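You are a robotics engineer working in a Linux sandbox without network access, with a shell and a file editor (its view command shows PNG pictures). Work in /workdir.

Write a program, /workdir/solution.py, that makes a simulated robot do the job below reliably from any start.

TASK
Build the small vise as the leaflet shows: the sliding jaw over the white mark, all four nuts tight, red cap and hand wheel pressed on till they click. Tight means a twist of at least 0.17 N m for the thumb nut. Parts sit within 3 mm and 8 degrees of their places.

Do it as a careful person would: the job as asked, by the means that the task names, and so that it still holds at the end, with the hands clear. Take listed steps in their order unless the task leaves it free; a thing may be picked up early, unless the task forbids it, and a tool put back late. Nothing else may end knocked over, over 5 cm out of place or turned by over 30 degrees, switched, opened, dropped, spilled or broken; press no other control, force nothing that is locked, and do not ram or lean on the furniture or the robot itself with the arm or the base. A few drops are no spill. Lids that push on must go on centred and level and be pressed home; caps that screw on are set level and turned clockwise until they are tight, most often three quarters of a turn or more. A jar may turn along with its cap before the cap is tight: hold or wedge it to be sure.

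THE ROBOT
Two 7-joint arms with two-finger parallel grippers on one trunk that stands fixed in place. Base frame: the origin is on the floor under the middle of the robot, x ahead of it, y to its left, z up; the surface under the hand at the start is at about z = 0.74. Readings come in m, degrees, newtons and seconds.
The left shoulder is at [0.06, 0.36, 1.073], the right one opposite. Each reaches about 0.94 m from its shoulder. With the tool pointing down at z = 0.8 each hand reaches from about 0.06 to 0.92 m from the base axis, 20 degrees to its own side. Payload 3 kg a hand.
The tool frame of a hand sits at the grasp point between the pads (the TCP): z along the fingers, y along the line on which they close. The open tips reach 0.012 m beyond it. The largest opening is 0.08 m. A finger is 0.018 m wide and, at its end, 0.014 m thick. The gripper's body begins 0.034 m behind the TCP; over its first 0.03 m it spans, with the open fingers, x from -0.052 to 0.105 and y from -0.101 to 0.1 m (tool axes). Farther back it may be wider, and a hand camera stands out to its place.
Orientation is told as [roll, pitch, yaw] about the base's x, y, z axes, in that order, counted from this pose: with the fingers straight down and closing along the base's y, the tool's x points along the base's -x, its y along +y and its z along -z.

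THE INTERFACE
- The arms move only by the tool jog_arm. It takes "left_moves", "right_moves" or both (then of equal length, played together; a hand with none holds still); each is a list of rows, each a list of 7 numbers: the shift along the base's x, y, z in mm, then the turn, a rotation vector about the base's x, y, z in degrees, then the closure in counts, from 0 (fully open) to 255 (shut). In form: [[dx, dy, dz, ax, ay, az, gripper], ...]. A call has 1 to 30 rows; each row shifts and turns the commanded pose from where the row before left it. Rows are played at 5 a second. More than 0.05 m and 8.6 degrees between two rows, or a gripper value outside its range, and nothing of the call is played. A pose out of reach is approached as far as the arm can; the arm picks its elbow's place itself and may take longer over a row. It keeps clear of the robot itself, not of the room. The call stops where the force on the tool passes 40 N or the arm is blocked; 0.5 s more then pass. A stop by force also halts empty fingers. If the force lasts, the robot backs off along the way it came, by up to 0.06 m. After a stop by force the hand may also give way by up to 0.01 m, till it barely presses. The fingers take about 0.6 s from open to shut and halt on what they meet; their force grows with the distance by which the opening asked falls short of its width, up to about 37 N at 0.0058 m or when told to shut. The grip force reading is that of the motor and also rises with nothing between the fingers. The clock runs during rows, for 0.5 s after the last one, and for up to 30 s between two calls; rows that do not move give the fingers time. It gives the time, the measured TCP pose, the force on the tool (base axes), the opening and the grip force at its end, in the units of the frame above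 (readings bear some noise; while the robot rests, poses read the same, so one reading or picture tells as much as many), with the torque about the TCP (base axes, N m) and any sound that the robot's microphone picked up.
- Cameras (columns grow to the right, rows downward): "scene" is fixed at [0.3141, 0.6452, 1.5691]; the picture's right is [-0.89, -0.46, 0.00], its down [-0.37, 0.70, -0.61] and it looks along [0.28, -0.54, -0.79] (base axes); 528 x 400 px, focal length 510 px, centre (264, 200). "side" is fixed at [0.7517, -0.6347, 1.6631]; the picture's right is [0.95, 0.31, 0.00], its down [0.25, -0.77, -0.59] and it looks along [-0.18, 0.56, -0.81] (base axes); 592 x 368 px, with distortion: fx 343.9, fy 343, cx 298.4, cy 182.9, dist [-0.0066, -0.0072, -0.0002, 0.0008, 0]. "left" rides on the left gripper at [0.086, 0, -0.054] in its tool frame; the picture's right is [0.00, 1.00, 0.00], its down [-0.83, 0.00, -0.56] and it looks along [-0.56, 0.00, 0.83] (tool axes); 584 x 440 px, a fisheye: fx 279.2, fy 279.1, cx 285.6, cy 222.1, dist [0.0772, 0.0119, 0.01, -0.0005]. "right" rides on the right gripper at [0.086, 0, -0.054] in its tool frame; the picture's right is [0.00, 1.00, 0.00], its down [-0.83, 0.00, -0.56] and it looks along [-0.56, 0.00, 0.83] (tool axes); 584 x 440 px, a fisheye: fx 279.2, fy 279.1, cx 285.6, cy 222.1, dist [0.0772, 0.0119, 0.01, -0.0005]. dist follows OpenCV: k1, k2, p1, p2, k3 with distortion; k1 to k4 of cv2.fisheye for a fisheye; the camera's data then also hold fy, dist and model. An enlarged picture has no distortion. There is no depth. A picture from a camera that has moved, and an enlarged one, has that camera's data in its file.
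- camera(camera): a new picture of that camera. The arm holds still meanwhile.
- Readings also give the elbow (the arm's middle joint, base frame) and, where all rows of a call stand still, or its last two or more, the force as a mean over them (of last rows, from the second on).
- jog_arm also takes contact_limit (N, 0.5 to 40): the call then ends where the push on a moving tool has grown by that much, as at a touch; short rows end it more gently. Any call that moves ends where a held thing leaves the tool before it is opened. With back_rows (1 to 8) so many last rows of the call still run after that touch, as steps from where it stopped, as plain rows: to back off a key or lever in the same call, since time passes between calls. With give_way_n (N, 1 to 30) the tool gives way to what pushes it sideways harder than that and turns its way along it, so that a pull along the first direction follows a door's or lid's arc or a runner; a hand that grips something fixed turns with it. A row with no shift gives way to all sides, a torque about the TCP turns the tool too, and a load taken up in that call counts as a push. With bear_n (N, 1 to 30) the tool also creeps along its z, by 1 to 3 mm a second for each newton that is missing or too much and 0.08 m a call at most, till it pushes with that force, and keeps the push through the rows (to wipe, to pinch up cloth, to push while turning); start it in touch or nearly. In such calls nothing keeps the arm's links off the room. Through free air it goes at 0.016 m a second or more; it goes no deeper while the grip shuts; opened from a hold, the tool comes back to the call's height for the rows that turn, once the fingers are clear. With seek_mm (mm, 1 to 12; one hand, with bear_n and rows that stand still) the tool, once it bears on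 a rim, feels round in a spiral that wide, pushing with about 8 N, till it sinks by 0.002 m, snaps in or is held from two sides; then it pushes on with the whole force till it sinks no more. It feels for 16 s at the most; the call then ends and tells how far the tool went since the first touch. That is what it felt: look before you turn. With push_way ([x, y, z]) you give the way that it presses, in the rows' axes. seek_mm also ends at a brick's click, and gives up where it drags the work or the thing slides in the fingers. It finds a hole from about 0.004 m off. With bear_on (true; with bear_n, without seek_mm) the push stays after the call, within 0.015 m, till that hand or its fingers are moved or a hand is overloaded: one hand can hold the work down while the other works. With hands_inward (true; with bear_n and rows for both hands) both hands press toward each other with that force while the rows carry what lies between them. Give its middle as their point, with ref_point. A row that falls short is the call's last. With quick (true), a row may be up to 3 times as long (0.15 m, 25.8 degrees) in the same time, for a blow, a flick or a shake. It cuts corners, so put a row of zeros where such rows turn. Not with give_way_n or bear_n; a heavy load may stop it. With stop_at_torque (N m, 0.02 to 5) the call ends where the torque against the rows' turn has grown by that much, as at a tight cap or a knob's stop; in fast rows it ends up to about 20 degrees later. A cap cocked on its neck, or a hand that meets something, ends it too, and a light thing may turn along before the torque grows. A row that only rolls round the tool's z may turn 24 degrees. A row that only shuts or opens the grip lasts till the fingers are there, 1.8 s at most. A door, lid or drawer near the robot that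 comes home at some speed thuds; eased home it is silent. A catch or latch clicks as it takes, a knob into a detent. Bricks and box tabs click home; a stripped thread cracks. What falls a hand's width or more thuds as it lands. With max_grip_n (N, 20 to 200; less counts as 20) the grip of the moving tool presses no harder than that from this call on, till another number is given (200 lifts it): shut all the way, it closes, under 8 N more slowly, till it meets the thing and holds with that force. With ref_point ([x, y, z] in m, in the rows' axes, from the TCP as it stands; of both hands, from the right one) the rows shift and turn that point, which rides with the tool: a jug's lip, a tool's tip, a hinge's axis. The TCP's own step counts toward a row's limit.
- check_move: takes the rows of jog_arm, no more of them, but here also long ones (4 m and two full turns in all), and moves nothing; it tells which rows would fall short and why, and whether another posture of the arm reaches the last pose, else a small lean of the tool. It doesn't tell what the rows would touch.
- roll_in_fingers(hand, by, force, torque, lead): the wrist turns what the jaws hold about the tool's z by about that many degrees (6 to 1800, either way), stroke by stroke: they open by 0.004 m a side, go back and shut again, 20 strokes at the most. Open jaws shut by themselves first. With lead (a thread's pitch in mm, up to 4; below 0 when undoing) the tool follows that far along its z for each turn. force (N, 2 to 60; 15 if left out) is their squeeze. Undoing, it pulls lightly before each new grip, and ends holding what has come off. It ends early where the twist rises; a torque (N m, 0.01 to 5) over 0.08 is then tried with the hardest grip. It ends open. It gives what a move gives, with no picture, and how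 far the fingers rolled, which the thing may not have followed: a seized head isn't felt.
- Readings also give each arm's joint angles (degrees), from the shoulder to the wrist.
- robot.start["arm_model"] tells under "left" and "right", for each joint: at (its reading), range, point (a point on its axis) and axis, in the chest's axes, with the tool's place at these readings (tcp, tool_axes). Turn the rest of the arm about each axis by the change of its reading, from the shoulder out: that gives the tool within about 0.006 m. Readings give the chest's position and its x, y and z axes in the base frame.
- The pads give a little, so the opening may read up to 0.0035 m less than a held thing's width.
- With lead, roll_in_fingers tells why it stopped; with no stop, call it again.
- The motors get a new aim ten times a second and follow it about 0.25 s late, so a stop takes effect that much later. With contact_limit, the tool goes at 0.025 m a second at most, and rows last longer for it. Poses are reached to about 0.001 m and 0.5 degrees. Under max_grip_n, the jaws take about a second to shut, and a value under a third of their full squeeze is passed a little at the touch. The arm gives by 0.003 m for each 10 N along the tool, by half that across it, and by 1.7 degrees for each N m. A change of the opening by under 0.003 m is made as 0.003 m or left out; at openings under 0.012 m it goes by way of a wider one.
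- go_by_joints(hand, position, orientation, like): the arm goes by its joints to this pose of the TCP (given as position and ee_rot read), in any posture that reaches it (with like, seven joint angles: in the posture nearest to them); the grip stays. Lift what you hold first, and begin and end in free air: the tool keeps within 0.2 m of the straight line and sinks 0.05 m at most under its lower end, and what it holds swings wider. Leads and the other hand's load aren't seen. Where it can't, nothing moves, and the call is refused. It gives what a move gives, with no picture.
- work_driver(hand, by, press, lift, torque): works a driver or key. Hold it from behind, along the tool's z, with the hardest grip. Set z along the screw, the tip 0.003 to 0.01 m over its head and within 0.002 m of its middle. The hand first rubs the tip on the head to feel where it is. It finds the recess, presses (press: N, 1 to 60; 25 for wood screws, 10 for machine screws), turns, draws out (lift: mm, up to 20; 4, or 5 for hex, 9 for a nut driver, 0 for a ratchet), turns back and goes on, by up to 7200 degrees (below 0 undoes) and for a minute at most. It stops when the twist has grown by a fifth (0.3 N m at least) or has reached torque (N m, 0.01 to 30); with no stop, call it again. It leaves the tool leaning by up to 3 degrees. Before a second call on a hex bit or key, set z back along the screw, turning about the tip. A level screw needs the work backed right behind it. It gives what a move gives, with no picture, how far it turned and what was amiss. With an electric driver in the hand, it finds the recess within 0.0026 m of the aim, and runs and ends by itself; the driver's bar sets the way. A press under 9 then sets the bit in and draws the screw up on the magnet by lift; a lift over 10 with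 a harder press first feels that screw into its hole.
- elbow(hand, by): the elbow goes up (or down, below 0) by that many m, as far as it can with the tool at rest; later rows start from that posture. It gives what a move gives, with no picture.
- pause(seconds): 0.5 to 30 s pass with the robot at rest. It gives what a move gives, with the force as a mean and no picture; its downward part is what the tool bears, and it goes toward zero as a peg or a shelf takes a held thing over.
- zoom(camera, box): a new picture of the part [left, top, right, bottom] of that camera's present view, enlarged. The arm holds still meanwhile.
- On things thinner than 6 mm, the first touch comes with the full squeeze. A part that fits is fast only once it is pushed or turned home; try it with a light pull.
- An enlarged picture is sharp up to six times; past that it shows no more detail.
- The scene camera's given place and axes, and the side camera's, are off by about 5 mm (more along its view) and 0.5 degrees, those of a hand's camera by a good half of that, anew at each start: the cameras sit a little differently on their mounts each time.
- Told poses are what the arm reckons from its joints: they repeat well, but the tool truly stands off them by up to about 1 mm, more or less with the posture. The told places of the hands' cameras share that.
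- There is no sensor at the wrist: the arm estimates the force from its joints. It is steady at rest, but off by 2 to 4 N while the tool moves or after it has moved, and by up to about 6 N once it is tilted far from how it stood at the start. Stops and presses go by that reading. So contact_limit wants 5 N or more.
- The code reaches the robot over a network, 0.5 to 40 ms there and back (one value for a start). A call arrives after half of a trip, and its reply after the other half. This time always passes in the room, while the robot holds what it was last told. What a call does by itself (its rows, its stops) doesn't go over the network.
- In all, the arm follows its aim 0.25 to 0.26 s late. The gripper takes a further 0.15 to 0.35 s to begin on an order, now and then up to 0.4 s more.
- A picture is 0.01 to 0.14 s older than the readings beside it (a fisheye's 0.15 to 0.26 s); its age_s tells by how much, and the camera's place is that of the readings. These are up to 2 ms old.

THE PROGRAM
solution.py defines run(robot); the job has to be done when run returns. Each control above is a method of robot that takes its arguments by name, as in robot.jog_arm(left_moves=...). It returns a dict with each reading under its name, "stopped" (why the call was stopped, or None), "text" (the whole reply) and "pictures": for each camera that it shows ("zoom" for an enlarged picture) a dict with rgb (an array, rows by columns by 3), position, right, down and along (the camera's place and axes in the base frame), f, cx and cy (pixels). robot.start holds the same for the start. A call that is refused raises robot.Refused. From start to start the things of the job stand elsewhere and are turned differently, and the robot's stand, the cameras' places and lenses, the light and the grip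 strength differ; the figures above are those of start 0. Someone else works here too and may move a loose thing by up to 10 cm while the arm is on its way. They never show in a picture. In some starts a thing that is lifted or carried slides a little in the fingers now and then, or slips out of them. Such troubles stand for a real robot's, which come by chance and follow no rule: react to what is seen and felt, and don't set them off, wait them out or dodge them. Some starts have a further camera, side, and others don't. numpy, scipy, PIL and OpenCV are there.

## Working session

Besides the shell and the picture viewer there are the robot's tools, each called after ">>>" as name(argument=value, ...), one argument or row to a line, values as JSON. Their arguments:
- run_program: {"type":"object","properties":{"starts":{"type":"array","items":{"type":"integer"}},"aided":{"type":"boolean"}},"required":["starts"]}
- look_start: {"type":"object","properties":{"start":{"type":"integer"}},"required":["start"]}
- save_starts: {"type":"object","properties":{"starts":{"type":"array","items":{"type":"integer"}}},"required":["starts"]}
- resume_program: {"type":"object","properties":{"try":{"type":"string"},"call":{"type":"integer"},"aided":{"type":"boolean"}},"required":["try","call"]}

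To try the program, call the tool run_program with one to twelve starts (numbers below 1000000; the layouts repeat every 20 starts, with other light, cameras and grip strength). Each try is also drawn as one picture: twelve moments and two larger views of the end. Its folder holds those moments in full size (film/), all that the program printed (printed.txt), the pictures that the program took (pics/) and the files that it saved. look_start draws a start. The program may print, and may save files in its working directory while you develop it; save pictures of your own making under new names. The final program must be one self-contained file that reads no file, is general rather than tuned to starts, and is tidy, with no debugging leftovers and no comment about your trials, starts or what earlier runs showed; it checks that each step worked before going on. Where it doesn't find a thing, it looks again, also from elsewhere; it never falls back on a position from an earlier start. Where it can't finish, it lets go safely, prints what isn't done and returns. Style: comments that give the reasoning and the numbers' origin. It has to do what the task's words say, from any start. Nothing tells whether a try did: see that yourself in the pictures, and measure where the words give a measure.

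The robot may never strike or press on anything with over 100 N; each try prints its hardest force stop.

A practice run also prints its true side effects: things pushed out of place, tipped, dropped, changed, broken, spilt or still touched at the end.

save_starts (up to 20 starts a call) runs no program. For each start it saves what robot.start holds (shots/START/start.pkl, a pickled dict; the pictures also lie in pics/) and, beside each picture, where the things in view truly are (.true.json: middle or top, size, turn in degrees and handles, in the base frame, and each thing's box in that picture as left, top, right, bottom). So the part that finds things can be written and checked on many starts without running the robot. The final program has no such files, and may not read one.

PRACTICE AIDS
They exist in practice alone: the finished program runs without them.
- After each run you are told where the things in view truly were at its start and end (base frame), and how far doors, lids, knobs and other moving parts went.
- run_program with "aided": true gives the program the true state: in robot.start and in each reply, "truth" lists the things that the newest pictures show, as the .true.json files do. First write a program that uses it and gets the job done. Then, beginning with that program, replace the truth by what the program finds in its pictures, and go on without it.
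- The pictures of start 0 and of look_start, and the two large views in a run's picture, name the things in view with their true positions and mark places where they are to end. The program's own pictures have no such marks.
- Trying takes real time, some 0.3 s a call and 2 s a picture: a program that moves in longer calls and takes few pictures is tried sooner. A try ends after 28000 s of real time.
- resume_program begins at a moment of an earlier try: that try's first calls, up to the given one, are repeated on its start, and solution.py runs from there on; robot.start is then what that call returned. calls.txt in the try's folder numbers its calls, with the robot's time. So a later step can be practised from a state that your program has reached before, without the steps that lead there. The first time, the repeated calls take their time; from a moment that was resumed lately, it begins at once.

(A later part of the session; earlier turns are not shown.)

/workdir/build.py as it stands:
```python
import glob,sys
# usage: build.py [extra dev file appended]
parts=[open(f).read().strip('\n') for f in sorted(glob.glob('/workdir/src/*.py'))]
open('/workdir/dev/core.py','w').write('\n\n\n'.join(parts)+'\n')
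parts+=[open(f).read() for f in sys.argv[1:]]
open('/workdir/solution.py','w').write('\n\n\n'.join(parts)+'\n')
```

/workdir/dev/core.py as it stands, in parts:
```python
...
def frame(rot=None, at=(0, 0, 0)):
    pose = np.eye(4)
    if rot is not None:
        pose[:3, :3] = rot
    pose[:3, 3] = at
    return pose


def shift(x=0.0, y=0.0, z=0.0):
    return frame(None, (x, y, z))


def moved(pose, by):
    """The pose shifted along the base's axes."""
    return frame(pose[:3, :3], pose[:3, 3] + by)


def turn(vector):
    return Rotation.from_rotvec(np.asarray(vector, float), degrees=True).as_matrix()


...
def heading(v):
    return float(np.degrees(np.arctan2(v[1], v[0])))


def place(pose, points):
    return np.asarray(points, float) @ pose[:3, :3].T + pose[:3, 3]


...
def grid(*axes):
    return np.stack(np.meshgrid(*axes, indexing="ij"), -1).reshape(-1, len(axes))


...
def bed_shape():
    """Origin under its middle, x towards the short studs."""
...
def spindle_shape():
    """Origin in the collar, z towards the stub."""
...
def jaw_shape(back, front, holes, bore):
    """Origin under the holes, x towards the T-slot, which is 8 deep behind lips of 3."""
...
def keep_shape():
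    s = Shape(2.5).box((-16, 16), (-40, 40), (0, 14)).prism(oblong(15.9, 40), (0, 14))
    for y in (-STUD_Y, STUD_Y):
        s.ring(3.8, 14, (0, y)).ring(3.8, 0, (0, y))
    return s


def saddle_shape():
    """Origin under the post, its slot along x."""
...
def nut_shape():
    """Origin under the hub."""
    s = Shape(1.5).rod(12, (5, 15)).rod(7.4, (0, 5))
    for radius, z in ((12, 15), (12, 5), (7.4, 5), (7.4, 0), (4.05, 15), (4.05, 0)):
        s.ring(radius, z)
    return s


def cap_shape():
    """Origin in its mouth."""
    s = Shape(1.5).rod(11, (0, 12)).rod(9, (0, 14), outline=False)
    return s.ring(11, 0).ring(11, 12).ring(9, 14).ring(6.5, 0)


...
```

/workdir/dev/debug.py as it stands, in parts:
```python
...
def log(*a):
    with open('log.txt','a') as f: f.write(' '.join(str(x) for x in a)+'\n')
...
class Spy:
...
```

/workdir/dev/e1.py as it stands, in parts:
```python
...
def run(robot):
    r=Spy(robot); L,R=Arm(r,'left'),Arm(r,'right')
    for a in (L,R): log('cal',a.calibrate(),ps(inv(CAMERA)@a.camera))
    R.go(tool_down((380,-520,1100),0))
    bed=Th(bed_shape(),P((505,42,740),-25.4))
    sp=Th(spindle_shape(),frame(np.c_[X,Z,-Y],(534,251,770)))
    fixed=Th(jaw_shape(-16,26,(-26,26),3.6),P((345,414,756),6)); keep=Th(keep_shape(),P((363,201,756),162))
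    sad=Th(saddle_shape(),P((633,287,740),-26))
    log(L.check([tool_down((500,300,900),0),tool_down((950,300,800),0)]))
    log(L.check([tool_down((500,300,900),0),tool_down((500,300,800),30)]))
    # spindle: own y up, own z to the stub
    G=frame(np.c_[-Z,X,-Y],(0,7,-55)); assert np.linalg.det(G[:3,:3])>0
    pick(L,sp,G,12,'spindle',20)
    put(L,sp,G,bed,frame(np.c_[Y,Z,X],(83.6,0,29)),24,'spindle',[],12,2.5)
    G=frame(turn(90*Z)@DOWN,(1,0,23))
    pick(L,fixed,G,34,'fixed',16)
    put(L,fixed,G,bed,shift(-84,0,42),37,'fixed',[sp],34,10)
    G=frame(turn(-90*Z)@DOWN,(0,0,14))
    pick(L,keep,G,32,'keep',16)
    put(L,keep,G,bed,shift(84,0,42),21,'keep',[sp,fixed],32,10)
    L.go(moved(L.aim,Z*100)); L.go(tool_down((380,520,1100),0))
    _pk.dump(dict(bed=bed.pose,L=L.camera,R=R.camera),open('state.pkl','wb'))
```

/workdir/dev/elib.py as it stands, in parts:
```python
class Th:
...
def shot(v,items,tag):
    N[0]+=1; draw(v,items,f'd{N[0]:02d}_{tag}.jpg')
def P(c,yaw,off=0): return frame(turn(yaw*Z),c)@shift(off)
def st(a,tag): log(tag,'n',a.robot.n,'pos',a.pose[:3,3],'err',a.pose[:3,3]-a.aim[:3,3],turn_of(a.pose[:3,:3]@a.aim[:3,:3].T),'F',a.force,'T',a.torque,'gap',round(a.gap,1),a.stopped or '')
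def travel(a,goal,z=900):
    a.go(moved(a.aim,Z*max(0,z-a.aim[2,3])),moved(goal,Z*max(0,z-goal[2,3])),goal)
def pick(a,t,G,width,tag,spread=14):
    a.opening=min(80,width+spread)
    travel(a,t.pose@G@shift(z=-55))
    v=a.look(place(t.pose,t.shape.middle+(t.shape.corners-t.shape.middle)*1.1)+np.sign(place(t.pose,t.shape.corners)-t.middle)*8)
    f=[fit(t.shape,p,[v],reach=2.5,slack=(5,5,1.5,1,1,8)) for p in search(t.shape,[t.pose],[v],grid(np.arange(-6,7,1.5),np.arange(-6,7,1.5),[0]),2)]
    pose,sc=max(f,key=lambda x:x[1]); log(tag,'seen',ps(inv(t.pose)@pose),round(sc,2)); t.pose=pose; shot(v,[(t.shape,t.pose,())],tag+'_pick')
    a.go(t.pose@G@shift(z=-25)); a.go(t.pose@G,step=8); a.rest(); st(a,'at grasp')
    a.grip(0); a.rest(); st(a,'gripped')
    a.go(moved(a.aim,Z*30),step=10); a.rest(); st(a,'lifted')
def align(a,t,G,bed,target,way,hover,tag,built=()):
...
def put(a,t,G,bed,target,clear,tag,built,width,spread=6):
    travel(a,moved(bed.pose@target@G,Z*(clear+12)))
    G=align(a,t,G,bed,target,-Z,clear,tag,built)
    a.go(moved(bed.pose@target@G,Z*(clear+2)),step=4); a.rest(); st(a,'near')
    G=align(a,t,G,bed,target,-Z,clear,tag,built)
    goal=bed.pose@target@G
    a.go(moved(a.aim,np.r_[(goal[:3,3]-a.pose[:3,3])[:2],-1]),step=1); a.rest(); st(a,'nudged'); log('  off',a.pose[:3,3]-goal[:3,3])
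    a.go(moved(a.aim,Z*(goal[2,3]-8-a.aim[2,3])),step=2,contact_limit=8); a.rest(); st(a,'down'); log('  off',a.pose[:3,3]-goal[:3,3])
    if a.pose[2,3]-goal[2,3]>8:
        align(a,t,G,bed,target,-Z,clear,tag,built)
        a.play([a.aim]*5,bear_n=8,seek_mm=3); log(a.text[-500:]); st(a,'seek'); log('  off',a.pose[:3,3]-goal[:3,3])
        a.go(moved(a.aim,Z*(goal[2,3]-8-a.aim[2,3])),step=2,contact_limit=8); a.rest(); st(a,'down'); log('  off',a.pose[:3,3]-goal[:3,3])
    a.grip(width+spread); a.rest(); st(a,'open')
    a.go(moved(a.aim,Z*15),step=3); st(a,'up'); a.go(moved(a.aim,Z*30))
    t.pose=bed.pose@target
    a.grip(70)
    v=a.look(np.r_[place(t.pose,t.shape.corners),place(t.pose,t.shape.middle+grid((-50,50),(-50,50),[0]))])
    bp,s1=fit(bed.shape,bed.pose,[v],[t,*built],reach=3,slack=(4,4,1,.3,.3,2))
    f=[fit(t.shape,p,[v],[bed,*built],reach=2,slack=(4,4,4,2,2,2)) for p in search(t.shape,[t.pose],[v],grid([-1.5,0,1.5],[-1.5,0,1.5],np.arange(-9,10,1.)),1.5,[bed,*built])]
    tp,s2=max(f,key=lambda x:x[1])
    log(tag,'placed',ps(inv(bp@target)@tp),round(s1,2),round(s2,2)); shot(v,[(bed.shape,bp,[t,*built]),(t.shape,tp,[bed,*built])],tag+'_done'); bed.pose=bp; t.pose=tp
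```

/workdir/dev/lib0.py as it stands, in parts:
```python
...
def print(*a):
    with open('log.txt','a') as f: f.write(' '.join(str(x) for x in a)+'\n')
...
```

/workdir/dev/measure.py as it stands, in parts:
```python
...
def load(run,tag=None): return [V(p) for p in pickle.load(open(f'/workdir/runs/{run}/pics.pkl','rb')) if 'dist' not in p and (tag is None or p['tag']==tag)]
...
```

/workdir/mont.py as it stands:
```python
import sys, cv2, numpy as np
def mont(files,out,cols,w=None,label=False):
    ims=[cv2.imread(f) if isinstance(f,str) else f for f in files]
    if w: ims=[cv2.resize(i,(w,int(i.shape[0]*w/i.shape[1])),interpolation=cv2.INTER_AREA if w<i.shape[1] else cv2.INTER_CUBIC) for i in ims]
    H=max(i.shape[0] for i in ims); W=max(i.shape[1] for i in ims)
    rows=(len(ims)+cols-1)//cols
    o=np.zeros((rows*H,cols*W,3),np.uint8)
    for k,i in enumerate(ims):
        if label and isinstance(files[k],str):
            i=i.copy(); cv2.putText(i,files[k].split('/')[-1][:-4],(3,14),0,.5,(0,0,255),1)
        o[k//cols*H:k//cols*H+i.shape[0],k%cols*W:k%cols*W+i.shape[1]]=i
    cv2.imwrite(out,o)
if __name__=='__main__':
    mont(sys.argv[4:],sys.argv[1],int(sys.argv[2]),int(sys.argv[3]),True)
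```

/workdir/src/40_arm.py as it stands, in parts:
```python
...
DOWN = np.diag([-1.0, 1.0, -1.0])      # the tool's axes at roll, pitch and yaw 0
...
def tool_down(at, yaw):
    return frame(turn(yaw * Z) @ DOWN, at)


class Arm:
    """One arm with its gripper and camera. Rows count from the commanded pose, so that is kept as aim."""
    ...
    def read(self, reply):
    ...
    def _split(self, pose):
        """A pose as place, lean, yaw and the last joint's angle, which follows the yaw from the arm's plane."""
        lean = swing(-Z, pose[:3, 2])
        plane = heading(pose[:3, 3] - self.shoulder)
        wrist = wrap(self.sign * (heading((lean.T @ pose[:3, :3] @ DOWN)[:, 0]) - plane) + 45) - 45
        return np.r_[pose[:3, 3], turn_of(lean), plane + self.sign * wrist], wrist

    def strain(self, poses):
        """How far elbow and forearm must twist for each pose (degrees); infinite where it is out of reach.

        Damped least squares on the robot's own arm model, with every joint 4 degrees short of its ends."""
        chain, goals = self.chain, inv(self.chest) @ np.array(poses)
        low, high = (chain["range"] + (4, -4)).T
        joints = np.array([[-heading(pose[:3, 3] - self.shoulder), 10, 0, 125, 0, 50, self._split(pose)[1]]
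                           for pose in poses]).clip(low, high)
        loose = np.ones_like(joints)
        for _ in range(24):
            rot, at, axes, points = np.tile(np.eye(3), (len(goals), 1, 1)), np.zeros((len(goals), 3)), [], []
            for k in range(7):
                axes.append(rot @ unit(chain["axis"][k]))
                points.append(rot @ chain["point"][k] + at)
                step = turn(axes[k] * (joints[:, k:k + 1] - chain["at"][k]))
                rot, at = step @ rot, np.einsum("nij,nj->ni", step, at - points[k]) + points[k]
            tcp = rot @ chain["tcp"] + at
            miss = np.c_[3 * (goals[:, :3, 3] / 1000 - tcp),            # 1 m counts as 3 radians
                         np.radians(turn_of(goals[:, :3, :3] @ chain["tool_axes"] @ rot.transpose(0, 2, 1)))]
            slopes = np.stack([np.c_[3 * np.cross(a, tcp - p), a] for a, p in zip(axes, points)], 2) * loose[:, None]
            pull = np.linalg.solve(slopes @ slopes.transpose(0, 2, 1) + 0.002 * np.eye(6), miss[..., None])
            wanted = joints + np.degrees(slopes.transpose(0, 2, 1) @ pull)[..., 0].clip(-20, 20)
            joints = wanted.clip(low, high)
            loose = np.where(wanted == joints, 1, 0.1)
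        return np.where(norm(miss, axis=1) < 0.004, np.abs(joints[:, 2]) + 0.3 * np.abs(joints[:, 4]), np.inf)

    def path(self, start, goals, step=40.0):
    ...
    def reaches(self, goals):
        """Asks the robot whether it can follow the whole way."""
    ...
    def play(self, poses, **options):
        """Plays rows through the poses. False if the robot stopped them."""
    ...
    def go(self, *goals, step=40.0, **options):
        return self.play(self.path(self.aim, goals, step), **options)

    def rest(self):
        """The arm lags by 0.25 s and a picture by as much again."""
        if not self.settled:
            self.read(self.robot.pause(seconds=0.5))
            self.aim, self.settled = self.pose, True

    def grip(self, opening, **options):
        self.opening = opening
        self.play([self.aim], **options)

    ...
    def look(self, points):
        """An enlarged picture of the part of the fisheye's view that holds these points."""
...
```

```bash
cd /workdir && python - <<'E'
s=open('src/40_arm.py').read()
s=s.replace('''        return np.where(norm(miss, axis=1) < 0.004, np.abs(joints[:, 2]) + 0.3 * np.abs(joints[:, 4]), np.inf)
''','''        reached = (norm(miss, axis=1) < 0.004) & (np.abs(wrists + 45) < 158)
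        return np.where(reached, np.abs(joints[:, 2]) + 0.3 * np.abs(joints[:, 4]), np.inf)
''').replace('''        joints = np.array([[-heading(pose[:3, 3] - self.shoulder), 10, 0, 125, 0, 50, self._split(pose)[1]]
                           for pose in poses]).clip(low, high)
''','''        wrists = np.array([self._split(pose)[1] for pose in poses])
        joints = np.array([[-heading(pose[:3, 3] - self.shoulder), 10, 0, 125, 0, 50, wrist]
                           for pose, wrist in zip(poses, wrists)]).clip(low, high)
''')
open('src/40_arm.py','w').write(s)
s=open('dev/elib.py').read()
s=s.replace('contact_limit=8','contact_limit=12').replace("log(a.text[-500:]); ","").replace('bear_n=8','bear_n=12')
s=s.replace("a.go(moved(a.aim,Z*30),step=10)","a.go(a.aim@shift(z=-35),step=10)")
s=s.replace('''    a.go(moved(a.aim,Z*max(0,z-a.aim[2,3])),moved(goal,Z*max(0,z-goal[2,3])),goal)''','''    way=[moved(a.aim,Z*max(0,z-a.aim[2,3])),moved(goal,Z*max(0,z-goal[2,3])),goal]; log('reach',a.reaches(way),a.strain(way)); a.go(*way)''')
open('dev/elib.py','w').write(s)
E
cat > dev/e3.py <<'E'
def run(robot):
    r=Spy(robot); L,R=Arm(r,'left'),Arm(r,'right'); S=_pk.load(open('/workdir/runs/011_start11/state.pkl','rb')); L.camera=S['L']; R.camera=S['R']
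    bed=Th(bed_shape(),S['bed']); sp=Th(spindle_shape(),bed.pose@frame(np.c_[Y,Z,X],(83.6,0,35.2)))
    fixed=Th(jaw_shape(-16,26,(-26,26),3.6),P((345,414,756),6)); keep=Th(keep_shape(),bed.pose@shift(84,0,42))
    c=[frame(turn(y*Z)@DOWN,(1,0,24))@frame(turn(p*Y)) for y in (90,-90) for p in (0,10,20,30,-10,-20)]
    for G in c: log(L.strain([fixed.pose@G,fixed.pose@G@shift(z=-55),moved(fixed.pose@G@shift(z=-55),50*Z),bed.pose@shift(-84,0,42)@G]))
    G=min(c,key=lambda G:L.strain([fixed.pose@G,fixed.pose@G@shift(z=-55),moved(fixed.pose@G@shift(z=-55),50*Z),bed.pose@shift(-84,0,42)@G]).max())
    L.go(tool_down((450,400,1000),0))
    pick(L,fixed,G,34,'fixed',16)
    put(L,fixed,G,bed,shift(-84,0,42),37,'fixed',[sp,keep],34,10)
    L.go(moved(L.aim,Z*100)); L.go(tool_down((420,520,1100),0))
    _pk.dump(dict(bed=bed.pose,L=L.camera,R=R.camera),open('state.pkl','wb'))
    built=[sp,keep,fixed]
    a=R
    for c,x,y,tip,base in (((508,-197,756),-84,26,79,72),((441,-237,756),84,26,63,56)):
        t=Th(nut_shape(),P(c,0)); G=frame(DOWN,(0,0,15))
        pick(a,t,G,24,'nut',16)
        target=frame(turn(25*Z),(x,y,base)); clear=tip-base
        travel(a,moved(bed.pose@target@G,Z*(clear+12)))
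        G=align(a,t,G,bed,target,-Z,clear,'nut',built)
        a.go(moved(bed.pose@target@G,Z*(clear+2)),step=4); a.rest(); st(a,'near')
        G=align(a,t,G,bed,target,-Z,clear,'nut',built); goal=bed.pose@target@G
        a.go(moved(a.aim,np.r_[(goal[:3,3]-a.pose[:3,3])[:2],-1]),step=1); a.rest(); log('  off',a.pose[:3,3]-goal[:3,3])
        a.go(moved(a.aim,Z*(goal[2,3]-3-a.aim[2,3])),step=1,contact_limit=6); a.rest(); st(a,'down'); log('  off',a.pose[:3,3]-goal[:3,3])
        align(a,t,G,bed,target,-Z,clear,'nut',built)
        if x<0:
            for k in range(2):
                a.play([a.aim@frame(turn(15*i*Z)) for i in range(1,7)],bear_n=5); a.rest(); st(a,'turned'); log('  off',a.pose[:3,3]-goal[:3,3])
        for k in range(3):
            rep=r.roll_in_fingers(hand='right',by=1080,force=15,torque=0.25,lead=1.0); a.read(rep); a.aim=a.pose; a.opening=a.gap; a.settled=False; st(a,'rolled'); log('  off',a.pose[:3,3]-goal[:3,3],r.time,[x for x in r.truth if x['name']=='thumb nut'][:4])
            if 'twist' in a.text or 'tight' in a.text: break
        a.grip(40); a.go(moved(a.aim,Z*35)); t.pose=bed.pose@target
        v=a.look(place(t.pose,grid((-40,40),(-40,40),[0]))); shot(v,[(t.shape,t.pose,built)],'nutdone')
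E
python build.py dev/debug.py dev/elib.py dev/e3.py
```

```text
(no output)
```

>>> resume_program(
  try="011_start11",
  call=100,
  aided=true,
)

```text
start 11: the program ran to its end; ended at 577 s after 96 calls; force stops 1, the hardest at 40 N; side effects: none; picture: runs/013_start11/film.png
truly, at the start (base frame, m): blue vise bed middle [0.505, 0.042, 0.779], turned -25.0 degrees; vise spindle middle [0.534, 0.309, 0.77], turned -180.0 degrees; bronze saddle middle [0.633, 0.287, 0.773], turned -26.0 degrees; fixed jaw middle [0.349, 0.415, 0.771], turned 6.0 degrees; sliding jaw middle [0.364, 0.301, 0.771], turned -90.0 degrees; spindle keep middle [0.363, 0.201, 0.763], turned 162.0 degrees; copper jaw face middle [0.387, 0.348, 0.768], turned -96.0 degrees; copper jaw face middle [0.414, 0.409, 0.768], turned 62.0 degrees; thumb nut middle [0.508, -0.197, 0.763], turned 32.0 degrees; thumb nut middle [0.441, -0.237, 0.763], turned 168.0 degrees; thumb nut middle [0.375, -0.29, 0.763], turned 109.0 degrees; thumb nut middle [0.484, -0.291, 0.763], turned 11.0 degrees; retaining cap middle [0.313, -0.216, 0.747], turned 14.0 degrees; hand wheel middle [0.579, -0.303, 0.774], turned -90.0 degrees; fittings board middle [0.511, -0.244, 0.748], turned -104.0 degrees; jaw board middle [0.434, 0.308, 0.754], turned -90.0 degrees
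truly, at the end (base frame, m): blue vise bed middle [0.503, 0.042, 0.779], turned -25.0 degrees; vise spindle middle [0.526, 0.032, 0.775], turned -115.0 degrees; bronze saddle middle [0.633, 0.287, 0.773], turned -26.0 degrees; fixed jaw middle [0.432, 0.075, 0.797], turned -25.0 degrees; sliding jaw middle [0.364, 0.301, 0.771], turned -90.0 degrees; spindle keep middle [0.578, 0.007, 0.789], turned -26.0 degrees; copper jaw face middle [0.387, 0.348, 0.768], turned -96.0 degrees; copper jaw face middle [0.414, 0.409, 0.768], turned 62.0 degrees; thumb nut middle [0.438, 0.101, 0.819], turned 21.0 degrees; thumb nut middle [0.589, 0.031, 0.803], turned 154.0 degrees; thumb nut middle [0.375, -0.29, 0.763], turned 109.0 degrees; thumb nut middle [0.484, -0.291, 0.763], turned 11.0 degrees; retaining cap middle [0.313, -0.216, 0.747], turned 14.0 degrees; hand wheel middle [0.579, -0.303, 0.774], turned -86.0 degrees; vise leaflet middle [0.839, 0.102, 0.873], turned -79.0 degrees; fittings board middle [0.511, -0.244, 0.748], turned -104.0 degrees
```

```bash
cd /workdir; sed -n '13,$p' runs/013_start11/log.txt | sed "s/\[{'name.*//" | cut -c1-330; python mont.py pics/m.png 5 320 runs/013_start11/d*.jpg
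```

```text
reach True [ 0.01 12.91 18.34]
fixed seen [-0.49  0.7   0.48] r[ 1.02 -0.16 -0.44] 0.71
at grasp n 8 pos [345.5 414.5 779.7] err [0. 0. 0.] [0. 0. 0.] F [ 1.5 -0.3 -1.1] T [ 0.07 -0.03 -0.32] gap 49.9 
gripped n 10 pos [345.5 414.5 779.8] err [0. 0. 0.] [0. 0. 0.] F [ 1.1 -0.1  0.5] T [-0.07  0.03 -0.35] gap 34.2 
lifted n 12 pos [344.7 425.  813.1] err [0. 0. 0.] [0. 0. 0.] F [ 2.  -1.5 -2.9] T [ 0.18  0.2  -0.31] gap 34.2 
reach True [  inf 13.34 18.04]
fixed bed moved [ 1.69 -0.58  0.4 ] r[0.03 0.01 0.23] 0.85 in hand [ 0.98  0.07 -1.17] r[0.04 0.92 0.04] 0.79 rel [-1.08 -0.35 49.78] r[-0.92 -0.13 -0.35]
near n 18 pos [430.4  78.1 844.5] err [0. 0. 0.] [0. 0. 0.] F [-0.3  0.1 -2.5] T [ 0.07 -0.1  -0.24] gap 34.2 
fixed bed moved [-0.16  0.06  0.01] r[-0.01  0.01  0.08] 0.84 in hand [-0.06 -0.04  0.09] r[0.03 0.07 0.1 ] 0.8 rel [-0.1   0.3  39.04] r[ 0.03  0.08 -0.02]
nudged n 21 pos [430.1  76.9 842.9] err [0. 0. 0.] [0. 0. 0.] F [ 0.  -0.6 -2.4] T [ 0.   -0.2  -0.13] gap 34.2 
  off [-0.27 -0.81 37.44]
   # 22 jog_arm stopped in row 22 (left hand): the force on the tool changed by as much as was asked; the commanded pose now lies on the row's line, as far along as the tool got  
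down n 23 pos [430.4  77.2 806.2] err [0. 0. 0.] [0. 0. 0.] F [-0.3  2.  -2.5] T [-0.15 -0.16 -0.3 ] gap 34.2 
  off [ 0.03 -0.51  0.74]
open n 25 pos [430.4  77.2 806.1] err [0. 0. 0.] [0. 0. 0.] F [ 0.3  2.1 -0.1] T [-0.14 -0.07 -0.29] gap 44.1 
up n 26 pos [430.5  77.2 821.1] err [0.1 0.  0. ] [ 0. -0.  0.] F [ 1.5 -0.4 -1.3] T [ 0.09  0.05 -0.29] gap 44.1 
fixed placed [ 0.75 -0.41  0.02] r[ 0.38 -0.13  0.03] 0.75 0.79
reach True [27.6  22.32 22.95]
nut seen [ 1.06 -0.22 -1.22] r[-0.07  0.21  0.  ] 0.65
at grasp n 39 pos [ 508.3 -197.3  770. ] err [0. 0. 0.] [0. 0. 0.] F [-1.3  1.2  2.8] T [-0.01 -0.06 -0.09] gap 40.0 
gripped n 41 pos [ 508.5 -196.8  770. ] err [0. 0. 0.] [0. 0. 0.] F [-0.6  0.8  1.5] T [0.07 0.02 0.02] gap 23.5 
lifted n 43 pos [ 508.9 -197.   805.2] err [0. 0. 0.] [0. 0. 0.] F [ 0.4  0.2 -1.3] T [ 0.11  0.19 -0.24] gap 23.5 
reach True [22.28 67.2  70.11]
nut bed moved [ 0.29  0.06 -0.29] r[ 0.12 -0.1   0.14] 0.72 in hand [-0.06 -0.03 -1.48] r[-0.43 -0.15 -0.  ] 0.7 rel [ 0.03 -0.19 20.63] r[ 0.35 -0.06 -0.16]
near n 49 pos [440.1 102.3 835.5] err [0. 0. 0.] [0. 0. 0.] F [-0.7  0.   1.6] T [ 0.06 -0.03 -0.1 ] gap 23.5 
nut bed moved [-0.07  0.27 -0.08] r[ 0.18 -0.04  0.03] 0.72 in hand [ 0.14  0.01 -0.1 ] r[-0.05  0.08 -0.  ] 0.73 rel [0.1  0.92 9.69] r[ 0.26  0.14 -0.2 ]
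  off [-0.   -0.15  8.49]
   # 53 jog_arm stopped in row 4 (right hand): the force on the tool changed by as much as was asked; the commanded pose now lies on the row's line, as far along as the tool got  
down n 54 pos [440.1 101.4 831.6] err [0. 0. 0.] [0. 0. 0.] F [-0.6  1.8  0.4] T [-0.05  0.15 -0.04] gap 23.5 
  off [ 0.1  -0.05  5.79]
nut bed moved [-0.07 -0.2  -0.13] r[0.04 0.04 0.2 ] 0.75 in hand [-0.19  0.01  0.13] r[ 0.24  0.46 -0.  ] 0.74 rel [0.46 0.42 5.71] r[-0.03  0.67 -0.4 ]
turned n 57 pos [439.9 101.  831.4] err [0. 0. 0.] [0. 0. 0.] F [0.2 0.2 0.8] T [-0.1   0.09  0.03] gap 23.5 
  off [-0.1  -0.45  5.59]
   # 58 jog_arm right hand out of reach, approached as far as the arm can: row 2 (row 2: joint 7 at its end (1 is at the shoulder); short by 0.0 m and 11.0 degrees) [25.9, -39.7, -42.7, 141.2, -26.9, 72.5, -0.6] [113.2, 66.1, -71.4, 111.2, 72.4, 66.3, 119.7]
turned n 59 pos [437.1  99.4 830. ] err [0. 0. 0.] [0. 0. 0.] F [-8.5 -6.7 -3.3] T [ 0.08  0.35 -0.03] gap 23.5 
  off [-2.9  -2.05  4.19]
   # 60 roll_in_fingers fingers rolled: 880.0 | strokes: 6  
rolled n 60 pos [437.4 101.  828.1] err [0. 0. 0.] [0. 0. 0.] F [-1.7  0.7  0.6] T [ 0.    0.06 -0.05] gap 37.7 
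  off [-2.6  -0.45  2.29] 272.4 
   # 61 roll_in_fingers fingers rolled: 890.0 | strokes: 6  
rolled n 61 pos [437.5 101.4 825.6] err [0. 0. 0.] [0. 0. 0.] F [-0.9 -0.5 -1.3] T [ 0.25 -0.11  0.01] gap 37.4 
  off [-2.5  -0.05 -0.21] 333.9 
   # 62 roll_in_fingers fingers rolled: 370.0 | strokes: 6 | stopped: the twist at the wrist rose to the torque asked for  
rolled n 62 pos [437.5 100.9 825.1] err [0. 0. 0.] [0. 0. 0.] F [-1.3 -0.1  0.9] T [ 0.1  -0.03 -0.1 ] gap 36.8 the twist at the wrist rose to the torque asked for
  off [-2.5  -0.55 -0.71] 380.9 
reach True [66.45 19.61 21.79]
nut seen [ 0.53 -0.65 -1.12] r[-0.    0.27  0.01] 0.64
at grasp n 73 pos [ 441.5 -237.2  769.8] err [0. 0. 0.] [0. 0. 0.] F [-0.6  0.6  0.5] T [ 0.17  0.1  -0.14] gap 40.0 
gripped n 75 pos [ 441.5 -237.2  769.7] err [0. 0. 0.] [0. 0. 0.] F [-0.6  0.6  0.5] T [ 0.18  0.1  -0.13] gap 24.1 
lifted n 77 pos [ 441.5 -237.6  804.1] err [0. 0. 0.] [0. 0. 0.] F [-1.7  0.2  1.3] T [ 0.   -0.02 -0.07] gap 24.1 
reach True [19.48 44.19 41.22]
nut bed moved [-3.03 -0.71 -0.24] r[-0.03  0.02  0.51] 0.69 in hand [ 0.44 -0.04 -1.45] r[-0.36  0.14  0.  ] 0.74 rel [ 3.15 -1.1  21.3 ] r[ 0.4   0.29 -0.51]
near n 83 pos [589.1  30.8 818.4] err [0. 0. 0.] [0. 0. 0.] F [-0.8  0.9  1.5] T [-0.02  0.01 -0.1 ] gap 24.1 
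nut bed moved [ 0.94  0.13 -0.08] r[ 0.05 -0.02 -0.03] 0.68 in hand [-0.46 -0.03  0.27] r[-0.15 -0.21 -0.  ] 0.65 rel [-0.5   0.05  8.18] r[ 0.42 -0.38  0.02]
  off [-0.62 -0.16  8.18]
   # 87 jog_arm stopped in row 4 (right hand): the force on the tool changed by as much as was asked; the commanded pose now lies on the row's line, as far along as the tool got  
down n 88 pos [589.9  30.8 816. ] err [0. 0. 0.] [0. 0. 0.] F [-1.  -0.3  0.5] T [0.1  0.02 0.03] gap 24.1 
  off [ 0.18 -0.06  5.78]
nut bed moved [ 0.26 -0.37  0.17] r[ 0.03 -0.04 -0.13] 0.69 in hand [ 0.09  0.07 -0.03] r[ 0.33  0.89 -0.  ] 0.67 rel [-0.02  0.7   5.57] r[0.07 0.55 0.15]
   # 90 roll_in_fingers fingers rolled: 990.0 | strokes: 7  
rolled n 90 pos [589.3  30.7 813.2] err [0. 0. 0.] [0. 0. 0.] F [-0.9  0.9 -0.3] T [-0.02  0.04 -0.07] gap 38.6 
  off [-0.42 -0.16  2.98] 469.6 
   # 91 roll_in_fingers fingers rolled: 900.0 | strokes: 6  
rolled n 91 pos [589.2  30.4 809.8] err [0. 0. 0.] [0. 0. 0.] F [-0.9  0.4  0.9] T [-0.08  0.03 -0.11] gap 37.7 
  off [-0.52 -0.46 -0.42] 531.0 
   # 92 roll_in_fingers fingers rolled: 286.0 | strokes: 5 | stopped: the twist at the wrist rose to the torque asked for  
rolled n 92 pos [589.7  31.  809.5] err [0. 0. 0.] [0. 0. 0.] F [-0.4 -1.1  0.1] T [0.2  0.07 0.02] gap 37.4 the twist at the wrist rose to the torque asked for
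  off [-0.02  0.14 -0.72] 573.8 
```

View /workdir/pics/m.png

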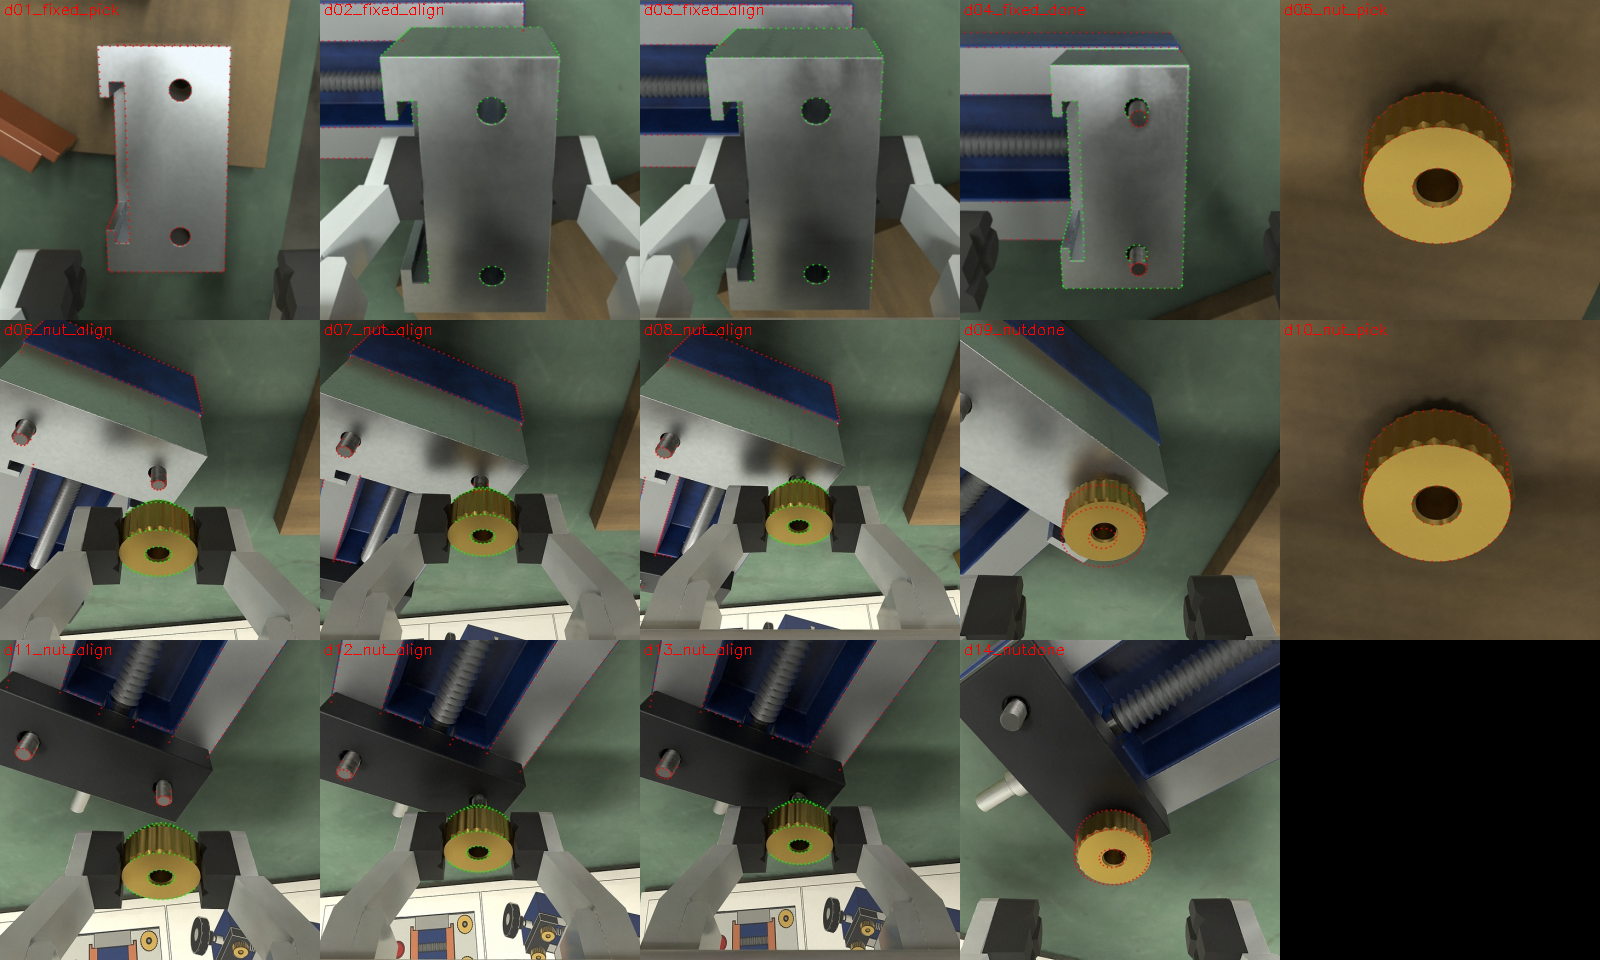

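```bash
cd /workdir
sed -i 's/\[\[-heading(pose/[[-self.sign * heading(pose/' src/40_arm.py; ls runs/003_start5/pics; python mont.py pics/m.png 4 400 runs/003_start5/pics/*zoom*.png
```

```text
000_left.json
000_left.png
000_right.json
000_right.png
000_scene.json
000_scene.png
000_side.json
000_side.png
002_scene.json
002_scene.png
003_zoom.json
003_zoom.png
004_zoom.json
004_zoom.png
005_zoom.json
005_zoom.png
006_zoom.json
006_zoom.png
007_zoom.json
007_zoom.png
008_zoom.json
008_zoom.png
009_zoom.json
009_zoom.png
010_zoom.json
010_zoom.png
011_zoom.json
011_zoom.png
```

View /workdir/pics/m.png

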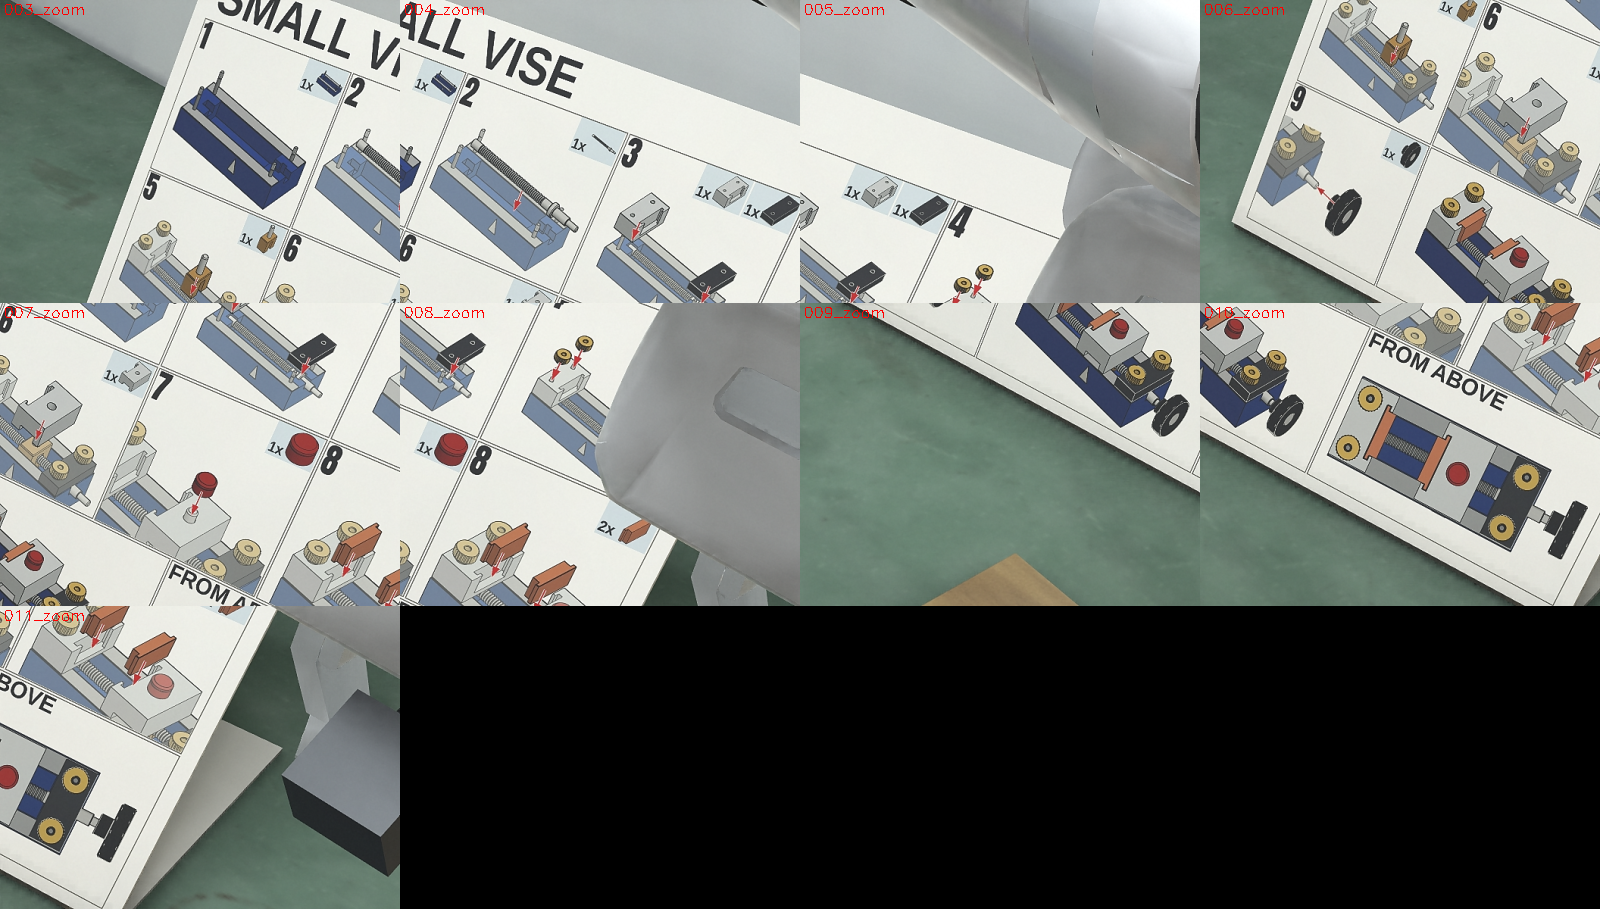

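```bash
cd /workdir && python - <<'E'
import cv2,numpy as np
im=cv2.imread('runs/003_start5/pics/010_zoom.png').astype(int); b,g,r=im.transpose(2,0,1); k=im.shape[1]/400
def c(m,p,rad):
    yy,xx=np.mgrid[:im.shape[0],:im.shape[1]]; p=(np.array(p)-(1200,303))*k
    for _ in range(3):
        mm=m&(np.hypot(xx-p[0],yy-p[1])<rad*k); p=np.array([xx[mm].mean(),yy[mm].mean()])
    return p
Y=(r-b>50)&(g-b>35); N=[c(Y,p,14) for p in ((1370,398),(1348,447),(1526,477),(1501,527))]; C=c(r-g>60,(1457,474),14)
H=cv2.getPerspectiveTransform(np.float32(N),np.float32([(-84,26),(-84,-26),(84,26),(84,-26)]))
print(cv2.perspectiveTransform(np.float32([[C,(np.array([1556,523])-(1200,303))*k,(np.array([1576,533])-(1200,303))*k]]),H))
E
cat > dev/e4.py <<'E'
def roll(r,a,**k):
    rep=r.roll_in_fingers(hand=a.side,**k); a.read(rep); a.aim=a.pose; a.opening=a.gap; a.settled=False; st(a,'rolled '+str(k))
def best(a,t,c,tp):
    sc=[a.strain([t.pose@G,t.pose@G@shift(z=-55),tp@G]).max()+w for w,G in c]; log('strain',np.array(sc)); return c[int(np.argmin(sc))][1]
def run(robot):
    r=Spy(robot); L,R=Arm(r,'left'),Arm(r,'right'); S=_pk.load(open('/workdir/runs/013_start11/state.pkl','rb')); L.camera=S['L']; R.camera=S['R']
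    bed=Th(bed_shape(),moved(S['bed'],(-2,-.5,0))); sp=Th(spindle_shape(),bed.pose@frame(np.c_[Y,Z,X],(83.6,0,35.2)))
    fixed=Th(jaw_shape(-16,26,(-26,26),3.6),bed.pose@shift(-84,0,42)); keep=Th(keep_shape(),bed.pose@shift(84,0,42)); built=[sp,keep,fixed]
    R.go(moved(R.aim,-35*Z),step=10)
    for tq in (.25,.35,.5,.8): roll(r,R,by=180,force=15,torque=tq,lead=1.0)
    R.go(moved(R.aim,100*Z)); R.go(tool_down((420,-520,1100),0)); log('real',_tm.time()-r.t0,r.time)
    sad=Th(saddle_shape(),P((633.5,287,740),-26)); T=shift(24,0,15.7)
    G=best(L,sad,[(0,frame(turn(y*Z)@DOWN,(0,0,56))) for y in (0,180)],bed.pose@T)
    pick(L,sad,G,12,'saddle',20); put(L,sad,G,bed,T,26,'saddle',built,12,12); built.append(sad)
    sl=Th(jaw_shape(-22,28,(0,),6.5),P((364.5,300,756),90)); T=frame(turn(180*Z),(24,0,42))
    G=best(L,sl,[(abs(p),frame(turn(y*Z)@DOWN,(-1,0,24))@frame(turn(p*Y))) for y in (90,-90) for p in (0,10,20)],bed.pose@T)
    pick(L,sl,G,42,'slide',10); put(L,sl,G,bed,T,40,'slide',built,42,10); built.append(sl)
    L.go(moved(L.aim,Z*100)); L.go(tool_down((420,520,1100),0)); log('real',_tm.time()-r.t0,r.time)
    _pk.dump(dict(bed=bed.pose,L=L.camera,R=R.camera),open('state.pkl','wb'))
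    a=R; t=Th(cap_shape(),P((313,-216,740),0)); target=frame(turn(25*Z),(24,0,72)); clear=10
    G=best(R,t,[(abs(p),frame(turn(y*Z)@DOWN,(0,0,14))@frame(turn(p*Y))) for y in (0,) for p in (0,10,20)],bed.pose@target)
    pick(a,t,G,22,'cap',16)
    travel(a,moved(bed.pose@target@G,Z*(clear+12)))
    G=align(a,t,G,bed,target,-Z,clear,'cap',built)
    a.go(moved(bed.pose@target@G,Z*(clear+2)),step=4); a.rest(); st(a,'near')
    G=align(a,t,G,bed,target,-Z,clear,'cap',built); goal=bed.pose@target@G
    a.go(moved(a.aim,np.r_[(goal[:3,3]-a.pose[:3,3])[:2],-1]),step=1); a.rest(); log('  off',a.pose[:3,3]-goal[:3,3])
    for k in range(11):
        a.play([moved(a.aim,-Z),moved(a.aim,-2*Z)]); a.read(r.pause(seconds=.5)); st(a,'press'); log('  off',a.pose[:3,3]-goal[:3,3])
        if a.force[2]>30: break
    a.go(moved(a.aim,6*Z),step=2); a.grip(40); a.go(moved(a.aim,Z*35)); t.pose=bed.pose@target
    v=a.look(place(t.pose,grid((-40,40),(-40,40),[0]))); shot(v,[(t.shape,t.pose,built)],'capdone')
    R.go(moved(R.aim,100*Z)); R.go(tool_down((420,-520,1100),0)); log('real',_tm.time()-r.t0,r.time)
E
python build.py dev/debug.py dev/elib.py dev/e4.py
```

```text
[[[ 25.071428    -0.35610414]
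  [126.770546     0.96996665]
  [146.83974      1.1861942 ]]]
```

>>> resume_program(
  try="013_start11",
  call=196,
  aided=true,
)

```text
start 11: the program ran to its end; ended at 801 s after 116 calls; force stops 0; side effects: none; picture: runs/014_start11/film.png
truly, at the start (base frame, m): blue vise bed middle [0.505, 0.042, 0.779], turned -25.0 degrees; vise spindle middle [0.534, 0.309, 0.77], turned -180.0 degrees; bronze saddle middle [0.633, 0.287, 0.773], turned -26.0 degrees; fixed jaw middle [0.349, 0.415, 0.771], turned 6.0 degrees; sliding jaw middle [0.364, 0.301, 0.771], turned -90.0 degrees; spindle keep middle [0.363, 0.201, 0.763], turned 162.0 degrees; copper jaw face middle [0.387, 0.348, 0.768], turned -96.0 degrees; copper jaw face middle [0.414, 0.409, 0.768], turned 62.0 degrees; thumb nut middle [0.508, -0.197, 0.763], turned 32.0 degrees; thumb nut middle [0.441, -0.237, 0.763], turned 168.0 degrees; thumb nut middle [0.375, -0.29, 0.763], turned 109.0 degrees; thumb nut middle [0.484, -0.291, 0.763], turned 11.0 degrees; retaining cap middle [0.313, -0.216, 0.747], turned 14.0 degrees; hand wheel middle [0.579, -0.303, 0.774], turned -90.0 degrees; fittings board middle [0.511, -0.244, 0.748], turned -104.0 degrees; jaw board middle [0.434, 0.308, 0.754], turned -90.0 degrees
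truly, at the end (base frame, m): blue vise bed middle [0.503, 0.042, 0.779], turned -25.0 degrees; vise spindle middle [0.526, 0.032, 0.775], turned -115.0 degrees; bronze saddle middle [0.525, 0.033, 0.789], turned -25.0 degrees; fixed jaw middle [0.432, 0.075, 0.797], turned -25.0 degrees; sliding jaw middle [0.522, 0.034, 0.797], turned -25.0 degrees; spindle keep middle [0.578, 0.007, 0.789], turned -26.0 degrees; copper jaw face middle [0.387, 0.348, 0.768], turned -96.0 degrees; copper jaw face middle [0.414, 0.409, 0.768], turned 62.0 degrees; thumb nut middle [0.438, 0.101, 0.819], turned 21.0 degrees; thumb nut middle [0.589, 0.031, 0.803], turned 150.0 degrees; thumb nut middle [0.375, -0.29, 0.763], turned 109.0 degrees; thumb nut middle [0.484, -0.291, 0.763], turned 11.0 degrees; retaining cap middle [0.525, 0.033, 0.819], turned 14.0 degrees; hand wheel middle [0.579, -0.303, 0.774], turned -86.0 degrees; blue work t-shirt middle [0.523, -0.503, 0.793], its own corners (two of the hem, then the upper outer ends) [[0.442, -0.486, 0.742], [0.465, -0.484, 0.741], [0.446, -0.54, 0.763], [0.439, -0.515, 0.741]], the middle of its top edge [0.551, -0.512, 0.841], 10% lying open; yellow polishing cloth middle [0.529, 0.537, 0.759], its own corners [[0.665, 0.52, 0.741], [0.541, 0.496, 0.741], [0.42, 0.611, 0.741], [0.503, 0.481, 0.742]], 21% lying open
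```

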